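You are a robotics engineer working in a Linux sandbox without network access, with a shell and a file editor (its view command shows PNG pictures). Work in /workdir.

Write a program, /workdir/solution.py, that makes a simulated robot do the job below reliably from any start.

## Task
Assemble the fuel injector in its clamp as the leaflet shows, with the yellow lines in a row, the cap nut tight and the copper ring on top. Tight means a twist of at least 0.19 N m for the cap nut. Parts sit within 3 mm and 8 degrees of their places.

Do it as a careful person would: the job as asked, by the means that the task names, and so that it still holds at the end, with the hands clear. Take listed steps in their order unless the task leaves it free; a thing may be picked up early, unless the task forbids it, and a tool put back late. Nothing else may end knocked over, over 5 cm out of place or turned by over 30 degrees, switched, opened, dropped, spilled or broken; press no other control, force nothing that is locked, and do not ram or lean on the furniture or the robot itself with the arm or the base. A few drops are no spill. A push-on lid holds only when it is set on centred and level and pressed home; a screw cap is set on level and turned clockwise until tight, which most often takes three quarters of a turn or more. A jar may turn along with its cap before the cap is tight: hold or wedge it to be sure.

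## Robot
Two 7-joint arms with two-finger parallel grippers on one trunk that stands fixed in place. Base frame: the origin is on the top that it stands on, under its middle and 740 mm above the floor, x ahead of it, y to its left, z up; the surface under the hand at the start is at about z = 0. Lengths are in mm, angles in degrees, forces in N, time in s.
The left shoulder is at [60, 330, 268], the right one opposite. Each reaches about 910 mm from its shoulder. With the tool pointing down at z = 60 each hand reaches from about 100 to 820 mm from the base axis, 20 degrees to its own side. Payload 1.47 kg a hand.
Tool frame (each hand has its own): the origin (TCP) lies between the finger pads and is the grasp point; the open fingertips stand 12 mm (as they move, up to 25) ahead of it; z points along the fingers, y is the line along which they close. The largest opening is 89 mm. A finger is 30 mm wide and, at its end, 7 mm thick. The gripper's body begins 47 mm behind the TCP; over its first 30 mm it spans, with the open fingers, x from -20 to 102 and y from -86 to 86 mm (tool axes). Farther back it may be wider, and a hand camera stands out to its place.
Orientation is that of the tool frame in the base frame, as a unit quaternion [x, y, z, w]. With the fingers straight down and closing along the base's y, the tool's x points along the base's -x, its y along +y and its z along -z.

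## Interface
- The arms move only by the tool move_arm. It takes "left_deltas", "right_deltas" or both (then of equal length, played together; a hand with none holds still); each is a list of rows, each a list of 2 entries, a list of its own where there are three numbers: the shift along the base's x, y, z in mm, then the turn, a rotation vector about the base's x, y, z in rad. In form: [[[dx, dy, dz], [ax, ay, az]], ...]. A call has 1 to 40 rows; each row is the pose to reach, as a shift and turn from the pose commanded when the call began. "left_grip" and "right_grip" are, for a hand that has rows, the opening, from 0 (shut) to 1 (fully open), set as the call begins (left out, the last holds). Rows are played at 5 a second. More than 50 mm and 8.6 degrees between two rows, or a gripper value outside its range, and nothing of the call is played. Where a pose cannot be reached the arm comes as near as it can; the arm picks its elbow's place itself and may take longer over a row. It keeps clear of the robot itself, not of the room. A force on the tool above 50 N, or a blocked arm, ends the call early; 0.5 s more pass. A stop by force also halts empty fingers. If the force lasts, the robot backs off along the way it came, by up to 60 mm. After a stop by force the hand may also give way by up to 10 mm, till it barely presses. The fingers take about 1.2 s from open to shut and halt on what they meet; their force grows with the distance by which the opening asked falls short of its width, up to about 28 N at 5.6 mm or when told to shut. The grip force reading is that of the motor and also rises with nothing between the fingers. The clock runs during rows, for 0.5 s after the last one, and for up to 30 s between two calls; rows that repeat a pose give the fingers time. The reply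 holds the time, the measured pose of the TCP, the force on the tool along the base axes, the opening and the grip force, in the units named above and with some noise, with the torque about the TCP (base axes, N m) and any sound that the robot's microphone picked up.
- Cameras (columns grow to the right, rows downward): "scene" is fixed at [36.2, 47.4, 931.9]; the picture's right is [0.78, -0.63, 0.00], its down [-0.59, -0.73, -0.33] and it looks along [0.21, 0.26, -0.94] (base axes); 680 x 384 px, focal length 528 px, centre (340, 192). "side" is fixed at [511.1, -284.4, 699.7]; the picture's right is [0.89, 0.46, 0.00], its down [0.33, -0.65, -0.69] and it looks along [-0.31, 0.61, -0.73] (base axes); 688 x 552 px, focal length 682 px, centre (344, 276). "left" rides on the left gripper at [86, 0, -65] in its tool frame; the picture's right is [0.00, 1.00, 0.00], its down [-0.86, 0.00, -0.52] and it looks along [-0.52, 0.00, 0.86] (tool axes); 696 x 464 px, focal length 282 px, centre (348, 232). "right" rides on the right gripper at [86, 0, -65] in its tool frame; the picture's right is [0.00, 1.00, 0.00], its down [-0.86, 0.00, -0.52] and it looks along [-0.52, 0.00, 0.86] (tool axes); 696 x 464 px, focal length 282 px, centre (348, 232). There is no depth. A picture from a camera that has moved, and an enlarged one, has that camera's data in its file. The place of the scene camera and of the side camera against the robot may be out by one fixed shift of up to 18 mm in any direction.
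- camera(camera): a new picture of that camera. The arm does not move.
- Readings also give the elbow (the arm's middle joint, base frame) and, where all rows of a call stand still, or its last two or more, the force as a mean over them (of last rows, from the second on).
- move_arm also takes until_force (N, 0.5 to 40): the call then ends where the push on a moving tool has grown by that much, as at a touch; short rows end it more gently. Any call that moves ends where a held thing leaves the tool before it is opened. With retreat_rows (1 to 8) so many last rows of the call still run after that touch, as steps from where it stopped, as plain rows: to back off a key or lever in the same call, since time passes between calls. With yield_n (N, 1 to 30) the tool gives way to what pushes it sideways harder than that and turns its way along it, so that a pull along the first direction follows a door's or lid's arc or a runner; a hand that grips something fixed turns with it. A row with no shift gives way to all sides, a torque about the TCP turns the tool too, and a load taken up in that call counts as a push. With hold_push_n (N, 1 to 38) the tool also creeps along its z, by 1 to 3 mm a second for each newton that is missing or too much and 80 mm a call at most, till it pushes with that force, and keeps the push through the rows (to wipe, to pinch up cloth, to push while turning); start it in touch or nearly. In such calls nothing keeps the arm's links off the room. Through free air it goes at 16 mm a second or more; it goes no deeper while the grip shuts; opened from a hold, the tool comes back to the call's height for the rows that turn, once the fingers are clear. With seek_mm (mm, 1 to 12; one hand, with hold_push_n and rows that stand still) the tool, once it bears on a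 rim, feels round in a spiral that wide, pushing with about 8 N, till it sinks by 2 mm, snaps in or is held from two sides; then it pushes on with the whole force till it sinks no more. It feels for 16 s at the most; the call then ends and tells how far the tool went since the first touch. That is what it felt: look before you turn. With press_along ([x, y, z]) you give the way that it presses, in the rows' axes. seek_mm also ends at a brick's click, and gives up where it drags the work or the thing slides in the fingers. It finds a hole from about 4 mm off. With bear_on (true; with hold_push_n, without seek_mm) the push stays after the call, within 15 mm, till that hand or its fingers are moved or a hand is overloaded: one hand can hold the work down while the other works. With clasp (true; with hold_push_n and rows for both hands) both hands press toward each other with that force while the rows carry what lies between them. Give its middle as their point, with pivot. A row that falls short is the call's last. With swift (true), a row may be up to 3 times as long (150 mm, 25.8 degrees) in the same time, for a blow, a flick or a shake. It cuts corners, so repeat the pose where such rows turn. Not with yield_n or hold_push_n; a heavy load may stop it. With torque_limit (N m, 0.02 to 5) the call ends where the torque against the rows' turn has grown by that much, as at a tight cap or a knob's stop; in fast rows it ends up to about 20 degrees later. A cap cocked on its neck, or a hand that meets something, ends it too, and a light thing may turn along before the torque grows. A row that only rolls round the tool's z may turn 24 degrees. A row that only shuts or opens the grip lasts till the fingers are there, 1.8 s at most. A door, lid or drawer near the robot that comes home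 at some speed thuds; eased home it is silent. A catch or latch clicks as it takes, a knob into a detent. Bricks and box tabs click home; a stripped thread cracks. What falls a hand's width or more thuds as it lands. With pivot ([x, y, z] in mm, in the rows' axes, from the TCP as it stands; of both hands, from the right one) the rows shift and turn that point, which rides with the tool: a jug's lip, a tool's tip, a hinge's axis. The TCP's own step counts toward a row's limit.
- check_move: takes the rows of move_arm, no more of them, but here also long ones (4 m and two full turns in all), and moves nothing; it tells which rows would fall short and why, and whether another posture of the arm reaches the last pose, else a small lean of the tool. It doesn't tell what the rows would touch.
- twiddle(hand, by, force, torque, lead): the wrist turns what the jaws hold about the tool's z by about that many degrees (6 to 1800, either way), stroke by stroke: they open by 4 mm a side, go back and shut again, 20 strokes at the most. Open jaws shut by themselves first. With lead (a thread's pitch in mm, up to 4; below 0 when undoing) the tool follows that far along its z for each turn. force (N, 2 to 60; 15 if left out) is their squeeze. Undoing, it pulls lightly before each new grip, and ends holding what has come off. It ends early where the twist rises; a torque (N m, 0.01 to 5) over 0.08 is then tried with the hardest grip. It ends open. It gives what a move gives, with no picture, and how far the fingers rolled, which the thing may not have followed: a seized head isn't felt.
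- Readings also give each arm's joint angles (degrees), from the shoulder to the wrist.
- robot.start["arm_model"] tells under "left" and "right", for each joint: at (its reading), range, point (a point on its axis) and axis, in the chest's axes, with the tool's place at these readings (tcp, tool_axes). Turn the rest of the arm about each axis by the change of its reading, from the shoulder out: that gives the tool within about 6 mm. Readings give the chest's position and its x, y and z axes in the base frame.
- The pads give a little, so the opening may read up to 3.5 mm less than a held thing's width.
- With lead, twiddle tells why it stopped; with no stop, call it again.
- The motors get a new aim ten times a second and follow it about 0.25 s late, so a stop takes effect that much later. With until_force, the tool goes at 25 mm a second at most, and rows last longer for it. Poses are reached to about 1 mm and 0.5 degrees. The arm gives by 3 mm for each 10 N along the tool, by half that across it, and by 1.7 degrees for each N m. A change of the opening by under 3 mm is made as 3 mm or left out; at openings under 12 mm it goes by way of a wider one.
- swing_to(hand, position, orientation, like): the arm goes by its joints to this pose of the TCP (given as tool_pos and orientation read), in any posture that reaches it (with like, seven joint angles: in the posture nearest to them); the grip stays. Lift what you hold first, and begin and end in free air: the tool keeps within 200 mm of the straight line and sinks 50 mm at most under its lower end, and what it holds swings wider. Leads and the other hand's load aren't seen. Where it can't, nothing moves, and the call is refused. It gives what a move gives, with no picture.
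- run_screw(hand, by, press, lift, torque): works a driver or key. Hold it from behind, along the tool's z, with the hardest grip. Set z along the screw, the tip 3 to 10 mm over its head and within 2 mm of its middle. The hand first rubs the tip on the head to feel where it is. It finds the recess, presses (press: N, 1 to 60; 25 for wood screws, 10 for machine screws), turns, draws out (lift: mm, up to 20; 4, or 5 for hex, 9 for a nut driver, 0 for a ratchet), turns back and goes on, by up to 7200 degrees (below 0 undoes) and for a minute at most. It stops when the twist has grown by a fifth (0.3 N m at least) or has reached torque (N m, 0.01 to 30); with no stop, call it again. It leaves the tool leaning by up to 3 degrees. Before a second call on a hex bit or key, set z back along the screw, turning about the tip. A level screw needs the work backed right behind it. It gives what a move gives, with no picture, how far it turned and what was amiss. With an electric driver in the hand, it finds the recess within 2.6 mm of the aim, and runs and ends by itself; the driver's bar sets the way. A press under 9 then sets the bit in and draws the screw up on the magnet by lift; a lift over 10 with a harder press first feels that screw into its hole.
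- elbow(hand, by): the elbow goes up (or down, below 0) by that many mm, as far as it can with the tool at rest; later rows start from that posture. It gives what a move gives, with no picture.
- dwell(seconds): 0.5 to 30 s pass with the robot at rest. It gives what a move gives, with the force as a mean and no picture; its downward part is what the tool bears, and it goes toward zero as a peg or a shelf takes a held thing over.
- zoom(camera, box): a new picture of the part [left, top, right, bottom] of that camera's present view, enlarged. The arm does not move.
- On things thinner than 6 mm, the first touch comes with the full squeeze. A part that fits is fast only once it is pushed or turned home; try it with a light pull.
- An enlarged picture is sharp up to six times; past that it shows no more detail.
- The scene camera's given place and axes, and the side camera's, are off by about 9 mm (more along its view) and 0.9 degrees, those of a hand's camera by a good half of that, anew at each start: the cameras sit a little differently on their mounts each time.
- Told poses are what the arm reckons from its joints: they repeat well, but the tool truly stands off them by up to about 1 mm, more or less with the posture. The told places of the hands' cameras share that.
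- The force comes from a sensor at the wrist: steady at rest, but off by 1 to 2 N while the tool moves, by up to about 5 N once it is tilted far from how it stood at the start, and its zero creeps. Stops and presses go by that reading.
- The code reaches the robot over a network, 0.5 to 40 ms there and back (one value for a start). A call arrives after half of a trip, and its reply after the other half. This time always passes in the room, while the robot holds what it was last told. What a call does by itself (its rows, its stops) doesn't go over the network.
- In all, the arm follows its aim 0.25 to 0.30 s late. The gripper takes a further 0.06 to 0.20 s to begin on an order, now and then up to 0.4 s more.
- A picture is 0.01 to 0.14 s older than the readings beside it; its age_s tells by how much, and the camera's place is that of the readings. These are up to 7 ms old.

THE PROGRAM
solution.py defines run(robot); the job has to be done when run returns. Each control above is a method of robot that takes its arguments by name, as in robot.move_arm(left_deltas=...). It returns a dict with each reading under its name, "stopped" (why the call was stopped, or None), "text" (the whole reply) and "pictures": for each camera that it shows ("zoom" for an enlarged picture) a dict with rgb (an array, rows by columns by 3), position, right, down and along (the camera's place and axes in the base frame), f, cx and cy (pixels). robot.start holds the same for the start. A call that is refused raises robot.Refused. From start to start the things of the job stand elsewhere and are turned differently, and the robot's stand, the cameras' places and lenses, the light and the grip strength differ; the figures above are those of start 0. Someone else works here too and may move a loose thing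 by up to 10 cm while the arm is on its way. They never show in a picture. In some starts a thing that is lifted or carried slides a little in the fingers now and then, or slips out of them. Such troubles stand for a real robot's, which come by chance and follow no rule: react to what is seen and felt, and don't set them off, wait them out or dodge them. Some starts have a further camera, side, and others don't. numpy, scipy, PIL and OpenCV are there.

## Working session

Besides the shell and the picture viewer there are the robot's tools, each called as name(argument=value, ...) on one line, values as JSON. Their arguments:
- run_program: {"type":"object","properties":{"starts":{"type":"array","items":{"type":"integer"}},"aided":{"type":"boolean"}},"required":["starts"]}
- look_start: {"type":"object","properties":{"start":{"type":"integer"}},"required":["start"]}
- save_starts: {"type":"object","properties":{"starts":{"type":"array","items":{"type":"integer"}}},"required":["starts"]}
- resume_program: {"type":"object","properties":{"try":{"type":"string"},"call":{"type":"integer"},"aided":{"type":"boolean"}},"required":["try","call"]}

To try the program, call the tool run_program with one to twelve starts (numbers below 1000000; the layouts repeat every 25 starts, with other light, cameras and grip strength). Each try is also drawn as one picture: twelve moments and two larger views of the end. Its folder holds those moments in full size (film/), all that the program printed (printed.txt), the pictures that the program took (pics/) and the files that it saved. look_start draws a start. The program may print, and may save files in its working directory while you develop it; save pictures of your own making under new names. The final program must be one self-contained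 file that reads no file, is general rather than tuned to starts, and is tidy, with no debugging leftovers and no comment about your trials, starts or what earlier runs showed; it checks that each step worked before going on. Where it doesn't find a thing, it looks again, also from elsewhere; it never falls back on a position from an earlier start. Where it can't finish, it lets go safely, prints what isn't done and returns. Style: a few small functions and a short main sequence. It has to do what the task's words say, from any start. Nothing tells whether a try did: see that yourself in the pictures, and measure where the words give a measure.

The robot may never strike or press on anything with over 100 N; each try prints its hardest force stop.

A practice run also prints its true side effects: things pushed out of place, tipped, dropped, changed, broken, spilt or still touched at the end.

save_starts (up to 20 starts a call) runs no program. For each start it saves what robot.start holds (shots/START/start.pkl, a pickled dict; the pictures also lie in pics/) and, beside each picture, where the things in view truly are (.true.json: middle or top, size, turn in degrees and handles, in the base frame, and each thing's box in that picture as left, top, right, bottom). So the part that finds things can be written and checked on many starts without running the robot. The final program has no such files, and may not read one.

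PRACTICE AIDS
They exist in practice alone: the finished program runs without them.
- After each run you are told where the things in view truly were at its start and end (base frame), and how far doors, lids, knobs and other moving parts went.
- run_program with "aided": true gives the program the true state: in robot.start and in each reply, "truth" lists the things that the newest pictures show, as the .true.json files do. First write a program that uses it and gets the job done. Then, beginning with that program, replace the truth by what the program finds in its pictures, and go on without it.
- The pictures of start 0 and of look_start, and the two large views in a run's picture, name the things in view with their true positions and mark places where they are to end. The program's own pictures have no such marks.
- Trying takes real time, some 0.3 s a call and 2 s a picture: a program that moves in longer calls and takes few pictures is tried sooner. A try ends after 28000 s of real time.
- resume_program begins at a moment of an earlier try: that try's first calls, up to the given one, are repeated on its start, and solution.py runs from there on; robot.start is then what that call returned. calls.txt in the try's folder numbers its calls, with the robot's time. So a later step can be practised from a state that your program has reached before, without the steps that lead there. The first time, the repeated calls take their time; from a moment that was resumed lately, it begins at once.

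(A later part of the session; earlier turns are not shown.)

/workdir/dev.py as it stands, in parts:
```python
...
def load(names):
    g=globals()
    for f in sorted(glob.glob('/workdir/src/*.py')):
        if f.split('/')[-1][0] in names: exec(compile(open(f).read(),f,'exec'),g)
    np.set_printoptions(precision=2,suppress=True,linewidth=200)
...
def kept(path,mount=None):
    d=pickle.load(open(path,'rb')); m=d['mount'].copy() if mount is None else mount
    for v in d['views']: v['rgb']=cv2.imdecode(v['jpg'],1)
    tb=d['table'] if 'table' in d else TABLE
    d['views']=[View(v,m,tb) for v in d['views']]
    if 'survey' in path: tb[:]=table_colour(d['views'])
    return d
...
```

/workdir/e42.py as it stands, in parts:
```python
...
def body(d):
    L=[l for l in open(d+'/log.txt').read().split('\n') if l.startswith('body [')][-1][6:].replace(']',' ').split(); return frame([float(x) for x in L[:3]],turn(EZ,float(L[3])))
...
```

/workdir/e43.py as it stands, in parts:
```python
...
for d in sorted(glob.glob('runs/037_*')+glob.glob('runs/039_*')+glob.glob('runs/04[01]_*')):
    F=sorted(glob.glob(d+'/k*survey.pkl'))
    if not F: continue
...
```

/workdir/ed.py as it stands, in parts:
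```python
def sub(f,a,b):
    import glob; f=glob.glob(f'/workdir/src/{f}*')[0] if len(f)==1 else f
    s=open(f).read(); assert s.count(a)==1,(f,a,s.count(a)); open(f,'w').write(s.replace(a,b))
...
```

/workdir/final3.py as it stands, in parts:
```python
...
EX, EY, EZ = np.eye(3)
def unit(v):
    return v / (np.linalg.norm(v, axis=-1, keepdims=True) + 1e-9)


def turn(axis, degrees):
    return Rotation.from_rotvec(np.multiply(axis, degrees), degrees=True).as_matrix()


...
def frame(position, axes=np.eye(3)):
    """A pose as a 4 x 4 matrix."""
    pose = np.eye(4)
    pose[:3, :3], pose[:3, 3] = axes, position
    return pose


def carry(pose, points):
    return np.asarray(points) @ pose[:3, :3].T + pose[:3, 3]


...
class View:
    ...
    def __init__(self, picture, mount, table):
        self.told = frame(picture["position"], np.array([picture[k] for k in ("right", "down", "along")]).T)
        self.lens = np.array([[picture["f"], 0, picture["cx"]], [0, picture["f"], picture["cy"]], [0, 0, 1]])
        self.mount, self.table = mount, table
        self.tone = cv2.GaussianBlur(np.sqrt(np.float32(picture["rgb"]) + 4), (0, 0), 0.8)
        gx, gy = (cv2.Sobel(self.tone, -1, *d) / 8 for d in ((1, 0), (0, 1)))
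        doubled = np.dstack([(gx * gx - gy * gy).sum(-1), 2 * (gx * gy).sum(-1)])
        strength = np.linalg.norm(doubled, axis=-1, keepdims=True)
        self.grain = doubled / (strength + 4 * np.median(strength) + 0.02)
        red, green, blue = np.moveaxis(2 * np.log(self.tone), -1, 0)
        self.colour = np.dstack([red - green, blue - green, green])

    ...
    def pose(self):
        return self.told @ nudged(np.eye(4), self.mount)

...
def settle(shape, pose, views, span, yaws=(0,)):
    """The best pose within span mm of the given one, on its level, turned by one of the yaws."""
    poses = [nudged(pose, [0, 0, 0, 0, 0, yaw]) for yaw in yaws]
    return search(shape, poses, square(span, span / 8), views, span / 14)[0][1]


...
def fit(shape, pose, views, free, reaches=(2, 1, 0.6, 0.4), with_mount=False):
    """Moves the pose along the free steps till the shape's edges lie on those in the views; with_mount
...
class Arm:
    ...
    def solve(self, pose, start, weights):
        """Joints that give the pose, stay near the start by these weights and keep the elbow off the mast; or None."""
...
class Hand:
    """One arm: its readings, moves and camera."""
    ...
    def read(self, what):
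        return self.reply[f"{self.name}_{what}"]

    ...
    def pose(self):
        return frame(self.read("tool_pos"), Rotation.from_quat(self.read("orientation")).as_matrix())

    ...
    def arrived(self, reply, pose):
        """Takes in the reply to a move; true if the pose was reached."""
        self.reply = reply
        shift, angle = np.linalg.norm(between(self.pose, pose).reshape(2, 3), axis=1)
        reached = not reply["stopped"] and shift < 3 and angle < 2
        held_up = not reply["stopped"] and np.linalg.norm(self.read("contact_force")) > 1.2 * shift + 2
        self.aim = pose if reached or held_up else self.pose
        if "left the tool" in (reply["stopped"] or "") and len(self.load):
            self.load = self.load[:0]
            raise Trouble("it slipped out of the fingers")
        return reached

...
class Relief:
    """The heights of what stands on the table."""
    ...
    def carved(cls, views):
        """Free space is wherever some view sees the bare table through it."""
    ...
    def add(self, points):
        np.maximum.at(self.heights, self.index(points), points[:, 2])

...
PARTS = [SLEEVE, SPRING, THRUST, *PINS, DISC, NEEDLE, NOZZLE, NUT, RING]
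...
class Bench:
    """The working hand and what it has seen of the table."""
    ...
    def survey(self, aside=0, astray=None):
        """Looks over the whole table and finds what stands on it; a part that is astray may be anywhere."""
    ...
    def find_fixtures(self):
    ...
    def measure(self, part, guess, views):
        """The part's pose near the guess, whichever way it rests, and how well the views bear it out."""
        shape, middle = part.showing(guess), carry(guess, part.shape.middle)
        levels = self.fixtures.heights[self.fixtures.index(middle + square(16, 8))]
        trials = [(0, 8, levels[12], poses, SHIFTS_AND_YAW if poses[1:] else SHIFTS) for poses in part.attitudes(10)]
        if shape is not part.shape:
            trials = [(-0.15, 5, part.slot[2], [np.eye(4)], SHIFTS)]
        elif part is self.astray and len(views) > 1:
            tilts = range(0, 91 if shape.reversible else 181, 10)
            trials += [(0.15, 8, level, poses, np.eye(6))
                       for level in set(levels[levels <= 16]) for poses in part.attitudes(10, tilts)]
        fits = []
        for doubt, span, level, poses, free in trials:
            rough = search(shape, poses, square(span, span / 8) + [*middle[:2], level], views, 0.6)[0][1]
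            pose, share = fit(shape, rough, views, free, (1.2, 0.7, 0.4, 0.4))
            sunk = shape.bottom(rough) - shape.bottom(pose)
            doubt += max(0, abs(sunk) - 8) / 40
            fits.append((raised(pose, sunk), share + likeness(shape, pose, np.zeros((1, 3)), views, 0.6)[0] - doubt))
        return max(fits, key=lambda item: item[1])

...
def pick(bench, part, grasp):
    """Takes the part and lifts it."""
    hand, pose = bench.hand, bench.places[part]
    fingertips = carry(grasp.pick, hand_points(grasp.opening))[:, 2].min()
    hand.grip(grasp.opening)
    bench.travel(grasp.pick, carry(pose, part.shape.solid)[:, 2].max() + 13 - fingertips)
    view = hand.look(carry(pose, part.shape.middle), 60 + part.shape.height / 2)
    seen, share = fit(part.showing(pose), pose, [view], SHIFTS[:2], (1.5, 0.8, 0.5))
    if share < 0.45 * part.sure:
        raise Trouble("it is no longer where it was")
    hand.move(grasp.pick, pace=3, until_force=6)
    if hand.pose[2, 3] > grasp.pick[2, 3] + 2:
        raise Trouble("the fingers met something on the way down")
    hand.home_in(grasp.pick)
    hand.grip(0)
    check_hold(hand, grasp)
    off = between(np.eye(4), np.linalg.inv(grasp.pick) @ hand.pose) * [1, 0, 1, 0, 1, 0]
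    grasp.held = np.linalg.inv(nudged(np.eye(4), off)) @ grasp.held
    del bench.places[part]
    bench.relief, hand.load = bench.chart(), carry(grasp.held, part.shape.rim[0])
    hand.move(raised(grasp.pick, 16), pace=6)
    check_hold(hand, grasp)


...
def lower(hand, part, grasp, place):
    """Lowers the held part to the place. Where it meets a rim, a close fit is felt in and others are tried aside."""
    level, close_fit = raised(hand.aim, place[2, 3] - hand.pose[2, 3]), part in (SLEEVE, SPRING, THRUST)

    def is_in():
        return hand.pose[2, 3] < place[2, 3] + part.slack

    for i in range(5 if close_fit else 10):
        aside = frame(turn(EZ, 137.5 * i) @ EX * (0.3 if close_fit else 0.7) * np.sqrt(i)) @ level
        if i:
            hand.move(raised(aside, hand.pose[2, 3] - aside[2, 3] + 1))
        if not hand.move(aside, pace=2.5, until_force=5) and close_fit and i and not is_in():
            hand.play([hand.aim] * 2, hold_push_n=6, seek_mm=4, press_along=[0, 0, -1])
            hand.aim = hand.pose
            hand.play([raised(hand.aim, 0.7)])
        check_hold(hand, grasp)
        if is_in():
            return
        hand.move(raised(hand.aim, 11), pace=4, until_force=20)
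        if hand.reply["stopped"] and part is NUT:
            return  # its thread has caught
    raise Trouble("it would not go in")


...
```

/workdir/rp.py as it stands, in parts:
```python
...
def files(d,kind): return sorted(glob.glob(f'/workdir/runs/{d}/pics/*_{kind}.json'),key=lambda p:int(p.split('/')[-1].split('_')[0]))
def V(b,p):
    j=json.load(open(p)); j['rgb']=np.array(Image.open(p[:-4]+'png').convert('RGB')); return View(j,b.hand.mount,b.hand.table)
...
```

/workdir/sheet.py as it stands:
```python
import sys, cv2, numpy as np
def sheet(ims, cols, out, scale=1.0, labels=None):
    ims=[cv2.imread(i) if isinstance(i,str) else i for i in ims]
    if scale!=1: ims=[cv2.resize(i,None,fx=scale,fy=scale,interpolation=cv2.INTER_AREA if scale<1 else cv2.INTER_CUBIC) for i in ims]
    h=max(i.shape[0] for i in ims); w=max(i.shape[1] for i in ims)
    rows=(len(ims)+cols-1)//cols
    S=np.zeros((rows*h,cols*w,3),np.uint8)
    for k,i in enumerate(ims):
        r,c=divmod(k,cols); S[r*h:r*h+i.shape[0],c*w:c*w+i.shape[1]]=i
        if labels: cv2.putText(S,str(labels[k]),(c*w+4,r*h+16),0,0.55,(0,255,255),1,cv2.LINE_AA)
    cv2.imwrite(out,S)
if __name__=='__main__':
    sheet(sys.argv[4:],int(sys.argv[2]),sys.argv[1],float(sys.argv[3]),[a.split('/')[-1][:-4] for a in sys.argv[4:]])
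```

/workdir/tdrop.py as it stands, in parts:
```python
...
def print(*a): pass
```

```bash
cd /workdir && cat e37.py; cat e13.py; cat tdrop.py; cat ed.py; grep -c . runs/060*/log.txt; grep "^locate" runs/060_start133/log.txt | head -20
```

```text
import dev; dev.load('abcdefgh'); from dev import *
np.set_printoptions(precision=1)
class R: start=pickle.load(open('shots/0/start.pkl','rb'))
for d in sys.argv[1:]:
    L=[l for l in open(d+'/log.txt').read().split('\n') if l.startswith('body [')][-1][6:].replace(']',' ').split(); B=frame([float(x) for x in L[:3]],turn(EZ,float(L[3])))
    F=sorted(glob.glob(d+'/k*.pkl')); first=None; last=None; o=[]; seen=set()
    for f in F:
        if 'grip' in f: last=pickle.load(open(f,'rb'))['part']
        if 'survey' not in f: continue
        if first is None: first=kept(f)['views']; continue
        if last is None or last in seen: continue
        seen.add(last); k=kept(f); part=PARTS[last]; t0=time.time()
        b=Bench(Hand(R,'left')); b.views=k['views']; b.first_views=first; b.hull=Relief.carved(b.views); b.body=B; b.find_fixtures(); b.guesses={part:b.newcomers(part)}
        T=np.array([t['centre'] for t in k['truth'][part.name]])
        o.append('%s z%d t%d %s'%(part.name[-6:],T[:,2].min(),max(t['tilt'] for t in k['truth'][part.name]),[int(np.linalg.norm((T-carry(g,part.shape.middle))[:,:2],axis=1).min()) for g in b.guesses[part]])+str([int(100*x) for x in b.scores]))
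    print(d,'t%d'%(time.time()-t0),' | '.join(o).replace(',',''))
import dev; dev.load('abcdefg'); dev.SC={}; from dev import *
class H: shoulder=np.array([60,330,268.])
sel=[int(a) for a in sys.argv[1:]]
for s,d,m,B in datasets():
    if s not in sel: continue
    D=kept(d+'/k001_survey.pkl',m); T=D['truth']
    b=Bench(H); b.views=D['views']; b.hull=Relief.carved(b.views); b.body=B
    V=kept(sorted(glob.glob(d+'/k*body.pkl'))[-1],m)['views']; m0=m.copy(); m[:]=0; b.body,qb=calibrate(BODY,frame(B[:3,3]+[3,-3,0]),V); B=b.body
    t0=time.time(); b.find_fixtures(); t1=time.time(); b.take_stock(); line=f'{s} b{qb:.2f} dm{abs(m-m0).max():.1f} t{t1-t0:.0f}+{time.time()-t1:.0f}'; R={}
    for part in PARTS:
        if part is PINS[1]: continue
        t=T[part.name][0]; c=np.array(t['centre']); G=b.guesses[part]+(b.guesses[PINS[1]] if part is PINS[0] else [])
        e=[np.linalg.norm(carry(p,part.shape.middle)-c) for p in G]; k=int(np.argmin(e)) if e else None
        if k is None or e[k]>6 or (k and not part.slot): line+=f' [{part.name} #{k} e{e[k] if e else 0:.0f} {SC.get(part)}]'
        if k is None or e[k]>12: continue
        g=glob.glob(d+f'/k*_{part.name.replace(" ","-")}.pkl')
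        if not g: continue
        V=kept(g[0],m); p,q=b.measure(part,G[k],V['views']); t=V['truth'][part.name]; t=min(t,key=lambda t:np.linalg.norm(t['centre']-c))
        if part is NOZZLE: p=turned_to_line(p,V['views'])
        e=carry(p,part.shape.middle)-t['centre']; lie=abs(p[2,2])<.5; ye=wrap(heading(p[:3,2 if lie else 0])-t['yaw']+90) if lie or part.keyed else 0
        if part in(SLEEVE,SPRING): ye=wrap(2*ye)/2
        b.places[part if k==0 or not part.slot else PINS[1]]=p
        R[part.name]=(e,ye,q,sorted(b.fits)[::-1],SC.get(part))
        if abs(e[:2]).max()>1.3 or abs(ye)>3 or q<.45 or (part is not SLEEVE and part is not SPRING and len(b.fits)>1 and sorted(b.fits)[-2]>q-.1) or lie!=(t['tilt']>45): line+=f' <{part.name} {e.round(1)} y{ye:.0f} {b.fits}>'
    pickle.dump(dict(R=R,places=[b.places.get(p) for p in PARTS],fixtures=b.fixtures.heights,unknown=b.unknown,body=B,mount=m,T=T),open(f'v/site{s%25}.pkl','wb'))
    print(line,flush=True)
_insert=insert; DROPPED=set(); RNG=np.random.default_rng()
def insert(bench,part,grasp):
    if part in DROPPED: return _insert(bench,part,grasp)
    DROPPED.add(part); h=bench.hand; f=RNG.uniform(0.15,0.85); place=raised(grasp.tool(grasp.goal),40)
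    p=h.aim.copy(); p[:2,3]+=f*(place-p)[:2,3]; p[2,3]=RNG.uniform(100,max(place[2,3],150)); p=raised(p,max(0,bench.relief.rise(carry(p,h.points()),14)+33))
    with suppress(Trouble): bench.travel(p)
    h.load=h.load[:0]; h.grip(h.width+5); h.robot.dwell(seconds=2); h.look(); say('DROP',part.name,p[:3,3],true(part.name))
    raise Trouble('test drop')
_persist=persist
def persist(bench,part):
    say('RESULT',part.name,_persist(bench,part)); return True
def print(*a): pass
def sub(f,a,b):
    import glob; f=glob.glob(f'/workdir/src/{f}*')[0] if len(f)==1 else f
    s=open(f).read(); assert s.count(a)==1,(f,a,s.count(a)); open(f,'w').write(s.replace(a,b))
def span(f,a,z,b):
    import glob; f=glob.glob(f'/workdir/src/{f}*')[0]
    s=open(f).read(); i=s.index(a); j=s.index(z,i+1) if z else len(s); open(f,'w').write(s[:i]+b+s[j:])
runs/060_start128/log.txt:251
runs/060_start133/log.txt:576
runs/060_start139/log.txt:580
runs/060_start141/log.txt:373
runs/060_start144/log.txt:497
runs/060_start146/log.txt:387
locate spacer sleeve [255.5 576.3   7.8] 0.0 [np.float64(1.25), np.float64(1.24), np.float64(1.24)] T256 577 8 t90 y24
locate spacer sleeve [266.2 372.6   6.5] 1.0 [np.float64(1.68), np.float64(1.51), np.float64(1.51)] T266 373 7 t0 y170
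locate spring [237.6 378.6   7.8] 0.0 [np.float64(0.72), np.float64(0.66), np.float64(0.4)] T238 379 8 t90 y-135
locate spring [210.1 419.1   7.8] 0.0 [np.float64(0.69), np.float64(0.69), np.float64(0.51)] T210 420 8 t90 y43
locate thrust piece [376.1 313.6   9.5] 1.0 [np.float64(1.3), np.float64(0.55), np.float64(0.33)] T376 314 10 t0 y115
locate thrust piece [400.2 299.6   9.5] -1.0 [np.float64(1.11), np.float64(0.93), np.float64(0.79)] T376 314 10 t0 y115
locate thrust piece [399.9 299.8   9.5] -1.0 [np.float64(1.13), np.float64(0.95), np.float64(0.85)] T376 314 10 t0 y115
locate thrust piece [399.1 300.4   9.5] -1.0 [np.float64(1.16), np.float64(1.04), np.float64(0.94)] T376 314 10 t0 y115
locate thrust piece [383.6 326.2   9.5] -1.0 [np.float64(1.16), np.float64(1.0), np.float64(0.84)] T376 314 10 t0 y115
locate thrust piece [191.2 650.6   8.5] 0.51 [np.float64(0.65), np.float64(0.65), np.float64(0.63)] T376 314 10 t0 y115
locate dowel pin [288.4 441.   19.2] 1.0 [np.float64(1.23)] T288 441 19 t0 y-87
locate dowel pin [290.5 445.8  19.2] 1.0 [np.float64(0.37)] T286 491 19 t0 y-87
locate dowel pin [319.8  94.3  14.3] 0.92 [np.float64(0.56), np.float64(0.46), np.float64(0.31)] T286 491 19 t0 y-87
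locate dowel pin [283.2 143.5  14.6] 0.94 [np.float64(0.35), np.float64(0.34), np.float64(0.33)] T286 491 19 t0 y-87
locate dowel pin [196.2  52.6  10.7] 0.64 [np.float64(0.38), np.float64(0.36), np.float64(0.34)] T286 491 19 t0 y-87
locate dowel pin [ 238.4 -236.6   15. ] 0.98 [np.float64(0.28), np.float64(0.26), np.float64(0.23)] T286 491 19 t0 y-87
locate dowel pin [290.2 445.8  19.2] 1.0 [np.float64(0.34)] T286 491 19 t0 y-87
locate dowel pin [290.3 445.8  19.2] 1.0 [np.float64(0.34)] T286 491 19 t0 y-87
locate dowel pin [331.9  88.   14.1] 0.9 [np.float64(0.4), np.float64(0.38), np.float64(0.35)] T286 491 19 t0 y-87
locate dowel pin [293.4 438.6  19.2] 1.0 [np.float64(0.37)] T286 491 19 t0 y-87
```

```bash
cd /workdir && mkdir -p bm && cat > e62.py <<'E'
# builds the benchmark index for measure()
import dev; dev.load('abcdefgh'); from dev import *
class R: start=pickle.load(open('shots/0/start.pkl','rb'))
N={p.name.replace(' ','-'):p for p in PARTS}
for d in sys.argv[1:]:
    try: L=[l for l in open(d+'/log.txt').read().split('\n') if l.startswith('body [')][-1][6:].replace(']',' ').split()
    except Exception: continue
    B=frame([float(x) for x in L[:3]],turn(EZ,float(L[3])))
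    m=pickle.load(open(sorted(glob.glob(d+'/k*body.pkl'))[-1],'rb'))['mount']
    b=Bench(Hand(R,'left')); b.views=kept(sorted(glob.glob(d+'/k*survey.pkl'))[0],m)['views']; b.hull=Relief.carved(b.views); b.body=B; b.find_fixtures()
    items=[]; done=set(); gr=set(); fresh=set(N); surveys=0
    for f in sorted(glob.glob(d+'/k*.pkl')):
        n=f.split('/')[-1][5:-4]
        if n=='grip':
            k=pickle.load(open(f,'rb'))
            if 'part' in k: x=PARTS[k['part']].name.replace(' ','-'); gr.add(x); fresh.discard(x)
        if n=='survey': fresh=set(N); surveys+=1
        if n not in N: continue
        k=kept(f); part=N[n]; V=k['views']
        if len(V)<2 or part.name not in k['truth'] or 'table' not in k: continue
        U=[unit(v.pose[:3,:3]@np.linalg.inv(v.lens)@[v.tone.shape[1]/2,v.tone.shape[0]/2,1]) for v in V]
        c=np.linalg.solve(sum(np.eye(3)-np.outer(u,u) for u in U),sum((np.eye(3)-np.outer(u,u))@v.pose[:3,3] for v,u in zip(V,U)))
        t=min(k['truth'][part.name],key=lambda t:np.linalg.norm(t['centre']-c))
        key=(n,*np.rint(c[:2]/15),*t['centre'])
        if key in done: continue
        done.add(key)
        gx,gy=(cv2.Sobel(V[0].tone,-1,*e)/8 for e in((1,0),(0,1))); noise=np.median(np.hypot((gx*gx-gy*gy).sum(-1),2*(gx*gy).sum(-1)))
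        items.append(dict(f=f,n=n,c=c,t=t,astray=n in gr and surveys>1,fresh=n in fresh,noise=noise))
    pickle.dump(dict(items=items,fixtures=b.fixtures.heights,body=B,holder=b.holder,mount=m),open('bm/'+d.split('/')[-1]+'.pkl','wb'))
    print(d[5:],len(items),'%.4f'%np.median([i['noise'] for i in items]) if items else '',end='; ')
E
time ./par e62.py $(ls -d runs/03[4-9]_* runs/04[0-2]_* runs/060_*) | cut -c1-3000
```

```text
034_start28 9 0.0067; 034_start32 3 0.0022; 036_start26 11 0.0024; 036_start30 10 0.0067; 037_start53 10 0.0042; 037_start58 11 0.0073; 037_start60 10 0.0072; 037_start72 10 0.0079; 039_start52 17 0.0017; 039_start67 26 0.0023; 040_start75 11 0.0039; 040_start79 10 0.0017; 040_start87 10 0.0097; 040_start89 10 0.0027; 041_start102 10 0.0012; 041_start91 14 0.0025; 041_start94 14 0.0066; 041_start96 10 0.0107; 042_start104 34 0.0034; 042_start112 49 0.0017; 042_start118 42 0.0020; 060_start128 34 0.0028; 060_start139 65 0.0079; 060_start144 53 0.0027; 034_start26 13 0.0021; 034_start30 12 0.0066; 036_start28 2 0.0081; 036_start32 1 0.0021; 037_start57 14 0.0053; 037_start59 11 0.0025; 037_start61 10 0.0041; 037_start73 10 0.0026; 039_start63 29 0.0035; 039_start70 36 0.0030; 040_start77 5 0.0055; 040_start81 10 0.0015; 040_start88 10 0.0023; 040_start90 14 0.0021; 041_start114 10 0.0022; 041_start93 10 0.0024; 041_start95 10 0.0043; 041_start99 12 0.0019; 042_start106 27 0.0057; 042_start115 46 0.0081; 042_start124 48 0.0030; 060_start133 80 0.0046; 060_start141 55 0.0040; 060_start146 45 0.0026; 
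real	7m19.544s
user	14m21.372s
sys	0m5.764s
```

```bash
cd /workdir && cat > e63.py <<'E'
from rp import *
for d in sorted(glob.glob('runs/0[456]?_start????')):
    d=d[5:]; b=Bench(Hand(R(0),'left')); out=[]
    F=files(d,'zoom')
    if len(F)<30: continue
    for p in F[5:7]+F[-40:-38]:
        v=V(b,p); gx,gy=(cv2.Sobel(v.tone,-1,*e)/8 for e in((1,0),(0,1))); out.append(np.median(np.hypot((gx*gx-gy*gy).sum(-1),2*(gx*gy).sum(-1))))
    print(d[-4:],' '.join('%.4f'%o for o in out),int(np.median(v.rgb)),end='; ')
E
python e63.py
```

```text
1001 0.0039 0.0038 0.0050 0.0052 68; 1003 0.0043 0.0044 0.0035 0.0032 73; 1005 0.0081 0.0082 0.0053 0.0042 71; 1007 0.0051 0.0041 0.0032 0.0040 39; 1008 0.0128 0.0129 0.0126 0.0133 48; 1017 0.0013 0.0012 0.0011 0.0012 62; 1009 0.0054 0.0038 0.0047 0.0039 100; 1010 0.0012 0.0011 0.0021 0.0018 35; 1011 0.0048 0.0038 0.0034 0.0028 83; 1022 0.0121 0.0094 0.0101 0.0089 54; 1023 0.0014 0.0016 0.0012 0.0012 73; 1024 0.0016 0.0015 0.0032 0.0034 79; 2000 0.0078 0.0061 0.0139 0.0076 82; 2002 0.0020 0.0018 0.0025 0.0030 53; 2004 0.0083 0.0066 0.0097 0.0070 105; 2006 0.0057 0.0052 0.0046 0.0049 61; 2012 0.0031 0.0027 0.0040 0.0042 50; 2013 0.0053 0.0051 0.0039 0.0040 58; 2024 0.0012 0.0011 0.0017 0.0020 99; 2013 0.0038 0.0046 0.0038 0.0038 72; 2013 0.0042 0.0039 92; 1024 0.0016 0.0015 0.0034 0.0026 93; 3014 0.0056 0.0055 0.0072 0.0065 82; 3015 0.0110 0.0101 0.0104 0.0073 78; 3016 0.0024 0.0021 0.0029 0.0029 66; 3018 0.0091 0.0071 0.0120 0.0101 93; 3019 0.0086 0.0078 0.0129 0.0121 46; 3020 0.0014 0.0012 0.0013 0.0017 78; 
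```

```bash
cd /workdir && python - <<'E'
from ed import *
sub('c','self.tone = cv2.GaussianBlur(np.sqrt(np.float32(picture["rgb"]) + 4), (0, 0), 0.8)','self.tone = cv2.GaussianBlur(np.sqrt(np.float32(picture["rgb"]) + 4), (0, 0), SC.get("sig", 0.8) if picture["f"] > 500 else 0.8)')
sub('g','''            pose, share = fit(shape, rough, views, free, (1.2, 0.7, 0.4, 0.4))
''','''            if poses[1:] and SC.get("fine"):
                rough = settle(shape, rough, views, 4, (-5, -2.5, 0, 2.5, 5))
            pose, share = fit(shape, rough, views, free, (1.2, 0.7, 0.4, 0.4))
''')
E
cat > e64.py <<'E'
import dev; dev.load('abcdefgh'); from dev import *
import os
class R: start=pickle.load(open('shots/0/start.pkl','rb'))
N={p.name.replace(' ','-'):p for p in PARTS}; tag=os.environ['TAG']; SC.update(eval(os.environ.get('SC','{}')))
os.makedirs('bm/'+tag,exist_ok=True)
for f in sys.argv[1:]:
    D=pickle.load(open(f,'rb')); b=Bench(Hand(R,'left')); b.fixtures=Relief(D['fixtures']); b.body=D['body']; b.holder=D['holder']; out=[]
    for i in D['items']:
        if not i['fresh']: continue
        part=N[i['n']]; c=i['c']; dist=np.linalg.norm((i['t']['centre']-c)[:2])
        if 12<dist<35: continue
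        V=kept(i['f'])['views']; b.astray=part if i['astray'] else None; t0=time.time()
        slots=[carry(b.holder,p.slot) for p in PARTS if p.name==part.name and p.slot]; slot=[s for s in slots if np.linalg.norm((s-c)[:2])<5]
        pose,sc=b.measure(part,frame(slot[0]) if slot else frame(c*[1,1,0]),V)
        if np.linalg.norm((carry(pose,part.shape.middle)-c)[:2])>6: pose,sc=b.measure(part,pose,V)
        out.append(dict(i,pos=dist<=12,score=sc,pose=pose,err=np.linalg.norm(carry(pose,part.shape.middle)-i['t']['centre']),time=time.time()-t0,slot=bool(slot)))
    pickle.dump(out,open('bm/'+tag+'/'+f.split('/')[-1],'wb'))
E
cat > e65.py <<'E'
import dev; dev.load('abcdef'); from dev import *
N={p.name.replace(' ','-'):p for p in PARTS}
for tag in sys.argv[1:]:
    A=sum([pickle.load(open(f,'rb')) for f in sorted(glob.glob(f'bm/{tag}/*.pkl'))],[]); print('==',tag,len(A),'time %.0f'%sum(a['time'] for a in A))
    for n,p in N.items():
        P=sorted(a['score'] for a in A if a['n']==n and a['pos'] and a['err']<2.5); W=sorted((a['score'] for a in A if a['n']==n and a['pos'] and a['err']>=2.5),reverse=True); G=sorted((a['score'] for a in A if a['n']==n and not a['pos']),reverse=True)
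        f=lambda L:' '.join('%d'%(100*x) for x in L)
        print('%-7s thr%d +%d [%s] med%d | off%d [%s] | -%d [%s]'%(n[-7:],43+50*p.sure,len(P),f(P[:6]),100*np.median(P),len(W),f(W[:8]),len(G),f(G[:7])))
E
(TAG=v0 ./par e64.py bm/*.pkl; TAG=v1 SC='dict(fine=1)' ./par e64.py bm/*.pkl; TAG=v2 SC='dict(fine=1,sig=1.3)' ./par e64.py bm/*.pkl; python e65.py v0 v1 v2) > o3.txt 2>&1; cat o3.txt
```

```text
Still running in the background as job /tmp/bash_jobs.1000/8975a2e2baf2 (pid 9264).
```

```bash
cd /workdir && for s in 133 139; do echo == $s; grep -v "^  peck\|^ entry\|^  press\|^  touch\|^  excess" runs/060_start$s/log.txt | sed 's/np.float64//g' | tr -d '()' | tr -s ' ' | awk '/RESULT.*False/{exit} {print}' | cut -c1-150 | awk '/DROP (thrust|dowel)/{f=1} f' | head -60; done
```

```text
== 133
DROP thrust piece [353.2 302.4 158. ] T376 314 10 t0 y115
TROUBLE thrust piece test drop [ -5.4 294.8 157.5 65.3 0.1 0.1] 20.7 T376 314 10 t0 y115 256
 set 0.89 [ 1.1 -0.6 2.4] [0.1 0.5] T376 314 10 t0 y115 266
locate thrust piece [400.2 299.6 9.5] -1.0 [1.11, 0.93, 0.79] T376 314 10 t0 y115
 DRAGGED [-14. 24.2 0. ] [ -3.6 335.3 43.8 -56.4 55. 0. ] [-13.2 24.4 -0.5] T376 314 10 t0 y115
TROUBLE thrust piece the fingers could not get round it [ 0.6 321.4 43.3 -60.5 54.9 -0. ] 0.0 T376 314 10 t0 y115 308
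 set 0.75 [ 0.7 -0.7 1.1] [0.1 0.5] T376 314 10 t0 y115 320
locate thrust piece [399.9 299.8 9.5] -1.0 [1.13, 0.95, 0.85] T376 314 10 t0 y115
 DRAGGED [-14. 24.2 0. ] [ -4.8 341.4 46.8 -75.2 35. 0. ] [-14.1 24.6 -0.4] T376 314 10 t0 y115
TROUBLE thrust piece the fingers could not get round it [ -0.7 326.1 46.4 -79.2 35. 0.1] 0.0 T376 314 10 t0 y115 361
 set 0.9 [ 1.1 -0.3 1.7] [0. 0.5] T376 314 10 t0 y115 373
locate thrust piece [399.1 300.4 9.5] -1.0 [1.16, 1.04, 0.94] T376 314 10 t0 y115
 DRAGGED [-14. 24.2 0. ] [ -4.4 344.1 46.4 64.4 15. 0. ] [-13. 23.8 -0.3] T376 314 10 t0 y115
TROUBLE thrust piece the fingers could not get round it [ -0.4 330.1 46.1 60.5 14.7 -0. ] 0.0 T376 314 10 t0 y115 412
 set 0.87 [ 1.1 -0.4 2.8] [0.1 0.5] T376 314 10 t0 y115 422
locate thrust piece [383.6 326.2 9.5] -1.0 [1.16, 1.0, 0.84] T376 314 10 t0 y115
 hover 0.69 [-0.4 1.1] [ -0.1 321.6 30.6 120.1 -27. -0. ] [93.5 63. 0. ] 269.93
 gripped 16.0 [ 0.1 0. -0.2 0. -0. -0. ] [0.6, 1.2, 1.4] 463
 RELAID T376 314 10 t0 y115
locate thrust piece [191.2 650.6 8.5] 0.51 [0.65, 0.65, 0.63] T376 314 10 t0 y115
 hover 0.5 [ 0.1 -0.6] [ 71.3 345.8 31.9 -88.5 14.2 -1.5] [ 2.8 -45. 0. ] 46.04
 gripped 15.6 [ 0.1 0. 0.1 -0. 0.1 -0. ] [0.9, -0.3, 0.7] 494
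 set 2.21 [ 0.2 -0.5 0.1] [0.2 0.1] T305 283 90 t0 y51 513
RESULT thrust piece True
locate dowel pin [288.4 441. 19.2] 1.0 [1.23] T288 441 19 t0 y-87
 hover 0.54 [-0.1 -0. ] [ 25.9 253.9 43.7 4.1 -0. 0. ] [ 5.7 -0. 0. ] 0.62
 gripped 4.8 [ 0. -0. 0.5 0. -0.2 -0. ] [0.3, -0.1, 0.4] 534
 SOUND 540 thud
DROP dowel pin [295.2 325.2 158. ] T286 491 19 t0 y-87;295 325 25 t1 y-120
TROUBLE dowel pin test drop [ -1.2 235.1 157.7 31.3 -0.2 0.2] 10.0 T286 491 19 t0 y-87;295 325 25 t1 y-120 542
 set 0.27 [0. 0.3 0.8] [0.1 0.1] T286 491 19 t0 y-87;295 325 25 t1 y-120 552
locate dowel pin [290.5 445.8 19.2] 1.0 [0.37] T286 491 19 t0 y-87
locate dowel pin [319.8 94.3 14.3] 0.92 [0.56, 0.46, 0.31] T286 491 19 t0 y-87
locate dowel pin [283.2 143.5 14.6] 0.94 [0.35, 0.34, 0.33] T286 491 19 t0 y-87
locate dowel pin [196.2 52.6 10.7] 0.64 [0.38, 0.36, 0.34] T286 491 19 t0 y-87
locate dowel pin [ 238.4 -236.6 15. ] 0.98 [0.28, 0.26, 0.23] T286 491 19 t0 y-87
TROUBLE dowel pin it was not found [-72.3 592.4 138.5 89.9 -0. -0.1] 88.7 T286 491 19 t0 y-87 617
 set 0.3 [ 0.2 -0.1 0.7] [0.1 0.1] T286 491 19 t0 y-87 627
locate dowel pin [290.2 445.8 19.2] 1.0 [0.34] T286 491 19 t0 y-87
locate dowel pin [290.3 445.8 19.2] 1.0 [0.34] T286 491 19 t0 y-87
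locate dowel pin [331.9 88. 14.1] 0.9 [0.4, 0.38, 0.35] T286 491 19 t0 y-87
 REFUSED 676 [-101. 338. 172. 45. 0. -0.] [101. -22. 0. 148. 0. 54. 45.] [ 93. -21. 2. 148. 1. 53. 45.]
 SHORT 677 [-24.5 5.1 2.9 -0.1 0.2 -4.5] [-101. 338. 172. 45. 0. -0.] [ 94. -21. 3. 148. 1. 53. 44.]
 REFUSED 679 [-98. 336. 178. 43. -0. -0.] [ 98. -23. 0. 148. 0. 55. 43.] [ 41. -42. 1. 144. 1. 78. -1.]
 SHORT 680 [-23.1 -1.6 -7.4 0.2 0.1 -1. ] [-98. 336. 178. 43. -0. -0.] [ 58. -29. 33. 147. 18. 59. 25.]
 REFUSED 682 [-101. 338. 172. 45. 0. -0.] [101. -22. 0. 148. 0. 54. 45.] [ 63. -42. 1. 144. 1. 78. -1.]
 SHORT 683 [-46.8 -6.1 -25.9 -0. 0.2 2.2] [-101. 338. 172. 45. 0. 0.] [ 69. -28. 22. 147. 12. 60. 25.]
 REFUSED 683 [-99. 336. 180. -28. 0. -0.] [ 94. -23. 5. 148. 2. 55. -30.] [ 69. -28. 22. 147. 12. 60. 25.]
 SHORT 684 [-36.7 -5.4 -18.5 -0.2 0.2 -69.5] [-99. 336. 180. -28. 0. -0.] [ 69. -28. 22. 147. 12. 60. 25.]
 REFUSED 686 [-101. 338. 172. -45. -0. 0.] [101. -22. -0. 148. 0. 54. -45.] [ 63. -42. 2. 144. 1. 78. -1.]
 SHORT 687 [-33. -3.3 -18. -0.2 0.2 -12.1] [-101. 338. 172. -45. -0. 0.] [ 86. -25. 9. 147. 4. 58. -42.]
 REFUSED 689 [-101. 338. 172. -45. -0. 0.] [101. -22. -0. 148. 0. 54. -45.] [ 63. -42. 2. 144. 1. 78. -1.]
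 SHORT 690 [-33.5 -2.9 -18. 0.2 0.2 -12.9] [-101. 338. 172. -45. -0. 0.] [ 86. -25. 9. 148. 4. 58. -41.]
TROUBLE dowel pin the camera could not be brought there [-94.9 330.3 190.4 -37.8 -0. 0.3] 88.7 T286 491 19 t0 y-87 690
 set 0.29 [ 0.2 -0.7 1.6] [0.1 0.1] T286 491 19 t0 y-87 700
locate dowel pin [293.4 438.6 19.2] 1.0 [0.37] T286 491 19 t0 y-87
locate dowel pin [290.5 445.7 19.2] 1.0 [0.35] T286 491 19 t0 y-87
locate dowel pin [265.6 164.9 15. ] 1.0 [0.49, 0.36, 0.36] T286 491 19 t0 y-87
locate dowel pin [272.5 -68.3 13.9] 0.88 [0.42, 0.37, 0.33] T286 491 19 t0 y-87
locate dowel pin [321. 94. 14.1] 0.9 [0.62, 0.56, 0.32] T286 491 19 t0 y-87
== 139
DROP thrust piece [338.9 284.9 169.4] T381 445 7 t62 y164
TROUBLE thrust piece test drop [ -9.2 281.9 169.8 99. 0.1 0.1] 21.7 T381 445 7 t62 y164 260
 set 0.87 [ 0.8 -0.5 1.7] [0.1 0.5] T381 445 7 t62 y164 270
locate thrust piece [380.7 445. 8.8] 0.56 [0.72, 0.72, 0.69] T381 445 7 t62 y164
 DRAGGED [28. 0. 0.] [ 20.4 348.3 46.5 -0.4 15. 0. ] [28.3 0. -3.5] T394 438 7 t62 y-63
TROUBLE thrust piece the fingers could not get round it [ 18.9 375. 43. 1.2 15. 0.1] 0.0 T394 438 7 t62 y-63 311
 set 0.87 [ 0.4 -0.7 1.2] [0. 0.5] T394 438 7 t62 y-63 322
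locate thrust piece [394.4 440.6 9.5] 1.0 [0.6, 0.56, 0.55] T394 438 7 t62 y-63
locate thrust piece [393.1 438.1 8.5] 0.51 [0.56, 0.51, 0.51] T394 438 7 t62 y-63
locate thrust piece [298. 402.9 25.5] 1.0 [0.3, 0.29, 0.21] T394 438 7 t62 y-63
locate thrust piece [214.9 310.9 7.8] 0.0 [0.35, 0.33, 0.31] T394 438 7 t62 y-63
TROUBLE thrust piece it was not found [ -6.2 176.6 136.5 -44.8 -2.1 -2.2] 88.9 T394 438 7 t62 y-63 376
 set 0.83 [ 1.2 -0.3 2.8] [0.1 0.5] T394 438 7 t62 y-63 385
locate thrust piece [394.4 440.6 9.5] 1.0 [0.54, 0.5, 0.49] T394 438 7 t62 y-63
locate thrust piece [278.9 129.6 7.8] 0.0 [0.31, 0.28, 0.27] T394 438 7 t62 y-63
locate thrust piece [ 4.4 317.7 10.3] 0.97 [0.36, 0.36, 0.34] T394 438 7 t62 y-63
locate thrust piece [301.1 409.4 25.5] -1.0 [0.31, 0.28, 0.24] T394 438 7 t62 y-63
TROUBLE thrust piece it was not found [ 17.2 249.5 140.5 -44.8 -0.1 0.2] 88.9 T394 438 7 t62 y-63 445
 set 0.92 [ 1.1 -0.3 2.9] [0.1 0.5] T394 438 7 t62 y-63 454
locate thrust piece [393.2 438. 8.5] 0.52 [0.65, 0.58, 0.58] T394 438 7 t62 y-63
 hover 0.36 [ 0. -0.] [ 19.3 367.8 33.8 -126. 47.7 -20.1] [ 4. -9. -0.] 106.79
 gripped 15.7 [ 0. -0. 0.2 -0. 0. 0. ] [-0.6, 0.9, -1.1] 502
 SLID 504 thrust piece [-0.4 -1.3 1.3] tilt 5 z 49.7
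 SLID 507 thrust piece [ 0.7 1. -1.5] tilt -2 z 199.2
 SLID 508 thrust piece [0.2 0.8 0.8] tilt 5 z 213.4
 set 2.04 [ 0.2 -0. 0.4] [0.2 0.1] T341 258 90 t0 y1 522
RESULT thrust piece True
locate dowel pin [256.7 440.3 19.2] 1.0 [1.16] T291 478 19 t0 y-133;257 441 19 t0 y-133
 hover 0.61 [ 0.1 -0.2] [ 29.3 225.6 43.7 0.7 -0. 0. ] [ 6.6 -0. 0. ] 0.62
 gripped 4.9 [-0.2 0. 0.5 0. 0. 0. ] [-0.2, 0.5, 0.3] 544
 SOUND 550 thud
DROP dowel pin [272.5 400.3 162.7] T291 478 19 t0 y-133;270 402 31 t0 y-166
TROUBLE dowel pin test drop [ 18.3 224.2 162.4 11.8 0.1 -0. ] 10.1 T291 478 19 t0 y-133;270 402 31 t0 y-166 552
 set 0.47 [-0. 0.1 -1.1] [0.1 0.1] T291 478 19 t0 y-133;270 402 31 t0 y-166 562
locate dowel pin [257.8 445.4 19.2] 1.0 [0.38] T291 478 19 t0 y-133;270 402 31 t0 y-166
locate dowel pin [ 318.4 -132.7 2.5] 0.0 [0.5, 0.5, 0.35] T291 478 19 t0 y-133;270 402 31 t0 y-166
locate dowel pin [298.6 122.7 2.5] 0.0 [0.47, 0.46, 0.36] T291 478 19 t0 y-133;270 402 31 t0 y-166
locate dowel pin [369.9 102.4 11.1] 0.67 [0.38, 0.38, 0.36] T291 478 19 t0 y-133;270 402 31 t0 y-166
locate dowel pin [291.2 98. 15. ] 0.99 [0.44, 0.43, 0.42] T291 478 19 t0 y-133;270 402 31 t0 y-166
TROUBLE dowel pin it was not found [-44.4 316.7 117.3 45. 0.1 0.1] 88.9 T291 478 19 t0 y-133;270 402 31 t0 y-166 626
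 set 0.55 [ 0. 0.1 -1.6] [0.1 0.1] T291 478 19 t0 y-133;270 402 31 t0 y-166 635
locate dowel pin [256.3 440.7 19.2] 1.0 [0.33] T291 478 19 t0 y-133;270 402 31 t0 y-166
locate dowel pin [258.1 445.4 19.2] 1.0 [0.37] T291 478 19 t0 y-133;270 402 31 t0 y-166
locate dowel pin [371.3 94.8 14.7] 0.95 [0.49, 0.36, 0.36] T291 478 19 t0 y-133;270 402 31 t0 y-166
locate dowel pin [417.4 352. 14.6] 0.94 [0.31, 0.27, 0.26] T291 478 19 t0 y-133;270 402 31 t0 y-166
locate dowel pin [ 317.5 -131. 2.5] 0.0 [0.74, 0.74, 0.56] T291 478 19 t0 y-133;270 402 31 t0 y-166
TROUBLE dowel pin the fingers could not get round it [-60.8 534.1 120. 134.8 -0.3 0. ] 0.0 T291 478 19 t0 y-133;270 402 31 t0 y-166 703
 set 0.53 [ 0.1 0. -2.1] [0.1 0.1] T291 478 19 t0 y-133;270 402 31 t0 y-166 714
locate dowel pin [258.4 446.9 19.2] 1.0 [0.46] T291 478 19 t0 y-133;270 402 31 t0 y-166
locate dowel pin [ 318.2 -132.9 2.5] 0.0 [0.75, 0.74, 0.63] T291 478 19 t0 y-133;270 402 31 t0 y-166
TROUBLE dowel pin the fingers could not get round it [-60.8 528.1 117.3 45. -0.1 -0. ] 0.0 T291 478 19 t0 y-133;270 402 31 t0 y-166 757
 set 0.45 [-0.2 0.2 -1.3] [0.1 0.1] T291 478 19 t0 y-133;270 402 31 t0 y-166 767
locate dowel pin [256.3 440.9 19.2] 1.0 [0.3] T291 478 19 t0 y-133;270 402 31 t0 y-166
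locate dowel pin [ 318. -131.9 2.5] 0.0 [0.71, 0.69, 0.6] T291 478 19 t0 y-133;270 402 31 t0 y-166
TROUBLE dowel pin the fingers could not get round it [-60.9 530.4 117.2 45. 0.1 -0.1] 0.0 T291 478 19 t0 y-133;270 402 31 t0 y-166 810
 set 0.5 [ 0. 0. -1.4] [0.1 0.1] T291 478 19 t0 y-133;270 402 31 t0 y-166 820
locate dowel pin [252. 443.5 19.2] 1.0 [0.25] T291 478 19 t0 y-133;270 402 31 t0 y-166
locate dowel pin [ 317.6 -131.6 2.5] 0.0 [0.78, 0.76, 0.57] T291 478 19 t0 y-133;270 402 31 t0 y-166
TROUBLE dowel pin the fingers could not get round it [-60.9 528.7 117.4 45. 0.1 0. ] 0.0 T291 478 19 t0 y-133;270 402 31 t0 y-166 863
 set 0.51 [-0.1 0.1 -1.9] [0.1 0.1] T291 478 19 t0 y-133;270 402 31 t0 y-166 873
```

```bash
cd /workdir && for d in runs/045_* runs/046_* runs/051_* runs/061_*; do echo -n "${d: -4}: "; sed 's/^The //; s/it slipped out of the fingers/SLIP/; s/it was not found/nf/; s/it is no longer where it was/moved/; s/the camera could not be brought there/cam/; s/injector is assembled.*/OK/; s/it would not go in/notin/; s/the fingers could not get round it/round/' $d/printed.txt | tr '\n' ' '; echo; done | cut -c1-330; cat o3.txt
```

```text
1001: OK 
1003: OK 
1005: dowel pin: SLIP. stop disc: SLIP. stop disc: moved. stop disc: SLIP. nozzle: notin. copper ring: SLIP. OK 
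1007: nozzle: cam. OK 
1008: OK 
1017: OK 
1009: thrust piece: moved. dowel pin: it is not held properly. nozzle: SLIP. nozzle: SLIP. nozzle: SLIP. nozzle: SLIP. OK 
1010: cap nut: SLIP. OK 
1011: OK 
1022: nozzle: SLIP. OK 
1023: thrust piece: SLIP. OK 
1024: stop disc: moved. stop disc: notin. stop disc: notin. stop disc: the arm did not get there. stop disc: notin. stop disc: notin. stop disc: SLIP. Not mounted: stop disc, nozzle needle, nozzle, cap nut, copper ring 
2000: nozzle: moved. OK 
2002: OK 
2004: spring: moved. dowel pin: SLIP. stop disc: notin. nozzle: SLIP. cap nut: moved. OK 
2006: stop disc: SLIP. nozzle: SLIP. OK 
2012: copper ring: SLIP. OK 
2013: nozzle: SLIP. nozzle: round. nozzle: round. nozzle: round. nozzle: round. nozzle: round. nozzle: round. nozzle: round. nozzle: round. nozzle: round. Not mounted: nozzle, cap nut, copper ring 
2024: OK 
3014: stop disc: SLIP. stop disc: moved. nozzle needle: nf. OK 
3015: cap nut: nf. OK 
3016: thrust piece: nf. thrust piece: nf. thrust piece: nf. thrust piece: nf. thrust piece: cam. stop disc: notin. copper ring: SLIP. OK 
3018: dowel pin: nf. dowel pin: SLIP. nozzle: moved. OK 
3019: dowel pin: SLIP. dowel pin: SLIP. nozzle: SLIP. nozzle: SLIP. nozzle: nf. nozzle: nf. nozzle: cam. nozzle: cam. nozzle: cam. nozzle: nf. nozzle: cam. nozzle: nf. Not mounted: nozzle, cap nut, copper ring 
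3020: OK 
```

```bash
cd /workdir && ls bm/v*/ | wc -l; python e65.py v0
```

```text
42
== v0 598 time 1902
-sleeve thr64 +55 [129 130 138 141 144 144] med164 | off0 [] | -1 [71]
spring  thr56 +45 [67 81 83 84 88 114] med135 | off2 [68 58] | -4 [81 74 39 35]
t-piece thr64 +51 [69 69 70 72 80 81] med109 | off0 [] | -8 [54 43 34 33 32 32 24]
wel-pin thr60 +64 [57 60 60 66 69 71] med117 | off0 [] | -64 [67 62 56 55 55 55 55]
op-disc thr64 +50 [132 134 135 137 140 142] med156 | off0 [] | -2 [9 0]
-needle thr60 +45 [69 72 73 74 75 77] med105 | off0 [] | -37 [61 60 59 56 52 49 48]
nozzle  thr61 +53 [67 88 88 88 89 91] med107 | off0 [] | -2 [61 43]
cap-nut thr54 +53 [58 66 69 73 74 76] med89 | off0 [] | -3 [102 82 9]
er-ring thr64 +45 [135 149 152 155 157 157] med171 | off2 [63 54] | -12 [59 59 51 49 45 43 41]
```

```bash
cd /workdir && sleep 560; ls bm/v*/ | wc -l
```

```text
47
```

```bash
cd /workdir; ls bm/v*/ | wc -l; ls -d bm/v*; top -b -n1 | head -12 | tail -6; cat o3.txt
```

```text
78
bm/v0
bm/v1
  PID USER      PR  NI    VIRT    RES    SHR S  %CPU  %MEM     TIME+ COMMAND
 9992 agent     20   0  621192 277092  56860 R 100.0   6.8   7:03.09 python3.13
 9993 agent     20   0  651000 306792  56864 R 100.0   7.5   7:02.75 python3.13
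    1 root      10 -10   67052  14440   9976 S   0.0   0.4   4:35.69 process_a+
    2 root      20   0       0      0      0 S   0.0   0.0   0:00.02 kthreadd
    3 root      20   0       0      0      0 S   0.0   0.0   0:00.00 pool_work+
```

```bash
cd /workdir && python - <<'E'
import pickle,glob
n=0
for f in glob.glob('bm/*.pkl'):
    D=pickle.load(open(f,'rb')); A={a['f']:a for a in pickle.load(open('bm/v0/'+f[3:],'rb'))}
    D['all']=D.get('all',D['items']); D['items']=[i for i in D['all'] if i['f'] in A and (A[i['f']]['pos'] and A[i['f']]['score']<1.25 or not A[i['f']]['pos'] and A[i['f']]['score']>0.47)]
    n+=len(D['items']); pickle.dump(D,open(f,'wb'))
print(n)
E
python e65.py v0
```

```text
454
== v0 917 time 4378
-sleeve thr64 +67 [117 122 127 129 130 138] med164 | off0 [] | -1 [71]
spring  thr56 +58 [62 63 67 68 71 71] med134 | off2 [68 58] | -6 [81 74 55 39 35 31]
t-piece thr64 +60 [69 69 70 70 72 80] med110 | off2 [56 37] | -18 [119 54 43 39 36 35 34]
wel-pin thr60 +85 [57 60 60 64 66 68] med115 | off0 [] | -122 [67 62 61 60 57 56 56]
op-disc thr64 +54 [123 124 132 134 135 137] med156 | off0 [] | -2 [9 0]
-needle thr60 +59 [61 63 64 66 67 69] med103 | off1 [34] | -85 [61 60 59 58 57 56 56]
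nozzle  thr61 +78 [65 67 73 80 83 87] med105 | off3 [41 27 24] | -17 [61 56 55 43 42 40 38]
cap-nut thr54 +72 [58 66 66 66 67 69] med88 | off0 [] | -27 [102 82 45 40 39 32 31]
er-ring thr64 +60 [135 149 152 154 155 156] med171 | off6 [63 60 59 54 46 41] | -32 [74 73 73 67 62 59 59]
```

```bash
cd /workdir && sleep 420; ls bm/v*/ | wc -l; python e65.py v1 v2
```

```text
106
== v1 623 time 2804
-sleeve thr64 +38 [117 122 123 134 145 145] med162 | off0 [] | -1 [74]
spring  thr56 +38 [61 67 68 69 69 72] med129 | off2 [68 58] | -3 [82 76 54]
t-piece thr64 +60 [39 70 70 70 74 74] med109 | off1 [56] | -8 [119 54 33 32 32 32 18]
wel-pin thr60 +76 [61 62 69 70 71 72] med111 | off0 [] | -61 [69 62 62 61 60 60 58]
op-disc thr64 +34 [123 125 134 135 140 142] med154 | off0 [] | -0 []
-needle thr60 +59 [62 64 67 69 70 70] med103 | off1 [35] | -34 [65 62 61 61 59 59 59]
nozzle  thr61 +78 [63 67 72 85 88 88] med105 | off3 [41 31 27] | -3 [61 56 55]
cap-nut thr54 +72 [66 73 73 76 76 76] med89 | off0 [] | -3 [102 91 12]
er-ring thr64 +27 [150 155 157 161 163 164] med170 | off6 [63 60 59 54 46 41] | -15 [74 70 64 63 62 61 58]
== v2 12 time 31
numpy/_core/fromnumeric.py:3860: RuntimeWarning: Mean of empty slice.
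  return _methods._mean(a, axis=axis, dtype=dtype,
numpy/_core/_methods.py:144: RuntimeWarning: invalid value encountered in scalar divide
  ret = ret.dtype.type(ret / rcount)
Traceback (most recent call last):
  File "/workdir/e65.py", line 8, in <module>
    print('%-7s thr%d +%d [%s] med%d | off%d [%s] | -%d [%s]'%(n[-7:],43+50*p.sure,len(P),f(P[:6]),100*np.median(P),len(W),f(W[:8]),len(G),f(G[:7])))
          ~~~~~~~~~~~~~~~~~~~~~~~~~~~~~~~~~~~~~~~~~~~~~~~~~~~^~~~~~~~~~~~~~~~~~~~~~~~~~~~~~~~~~~~~~~~~~~~~~~~~~~~~~~~~~~~~~~~~~~~~~~~~~~~~~~~~~~~~~~
ValueError: cannot convert float NaN to integer
```

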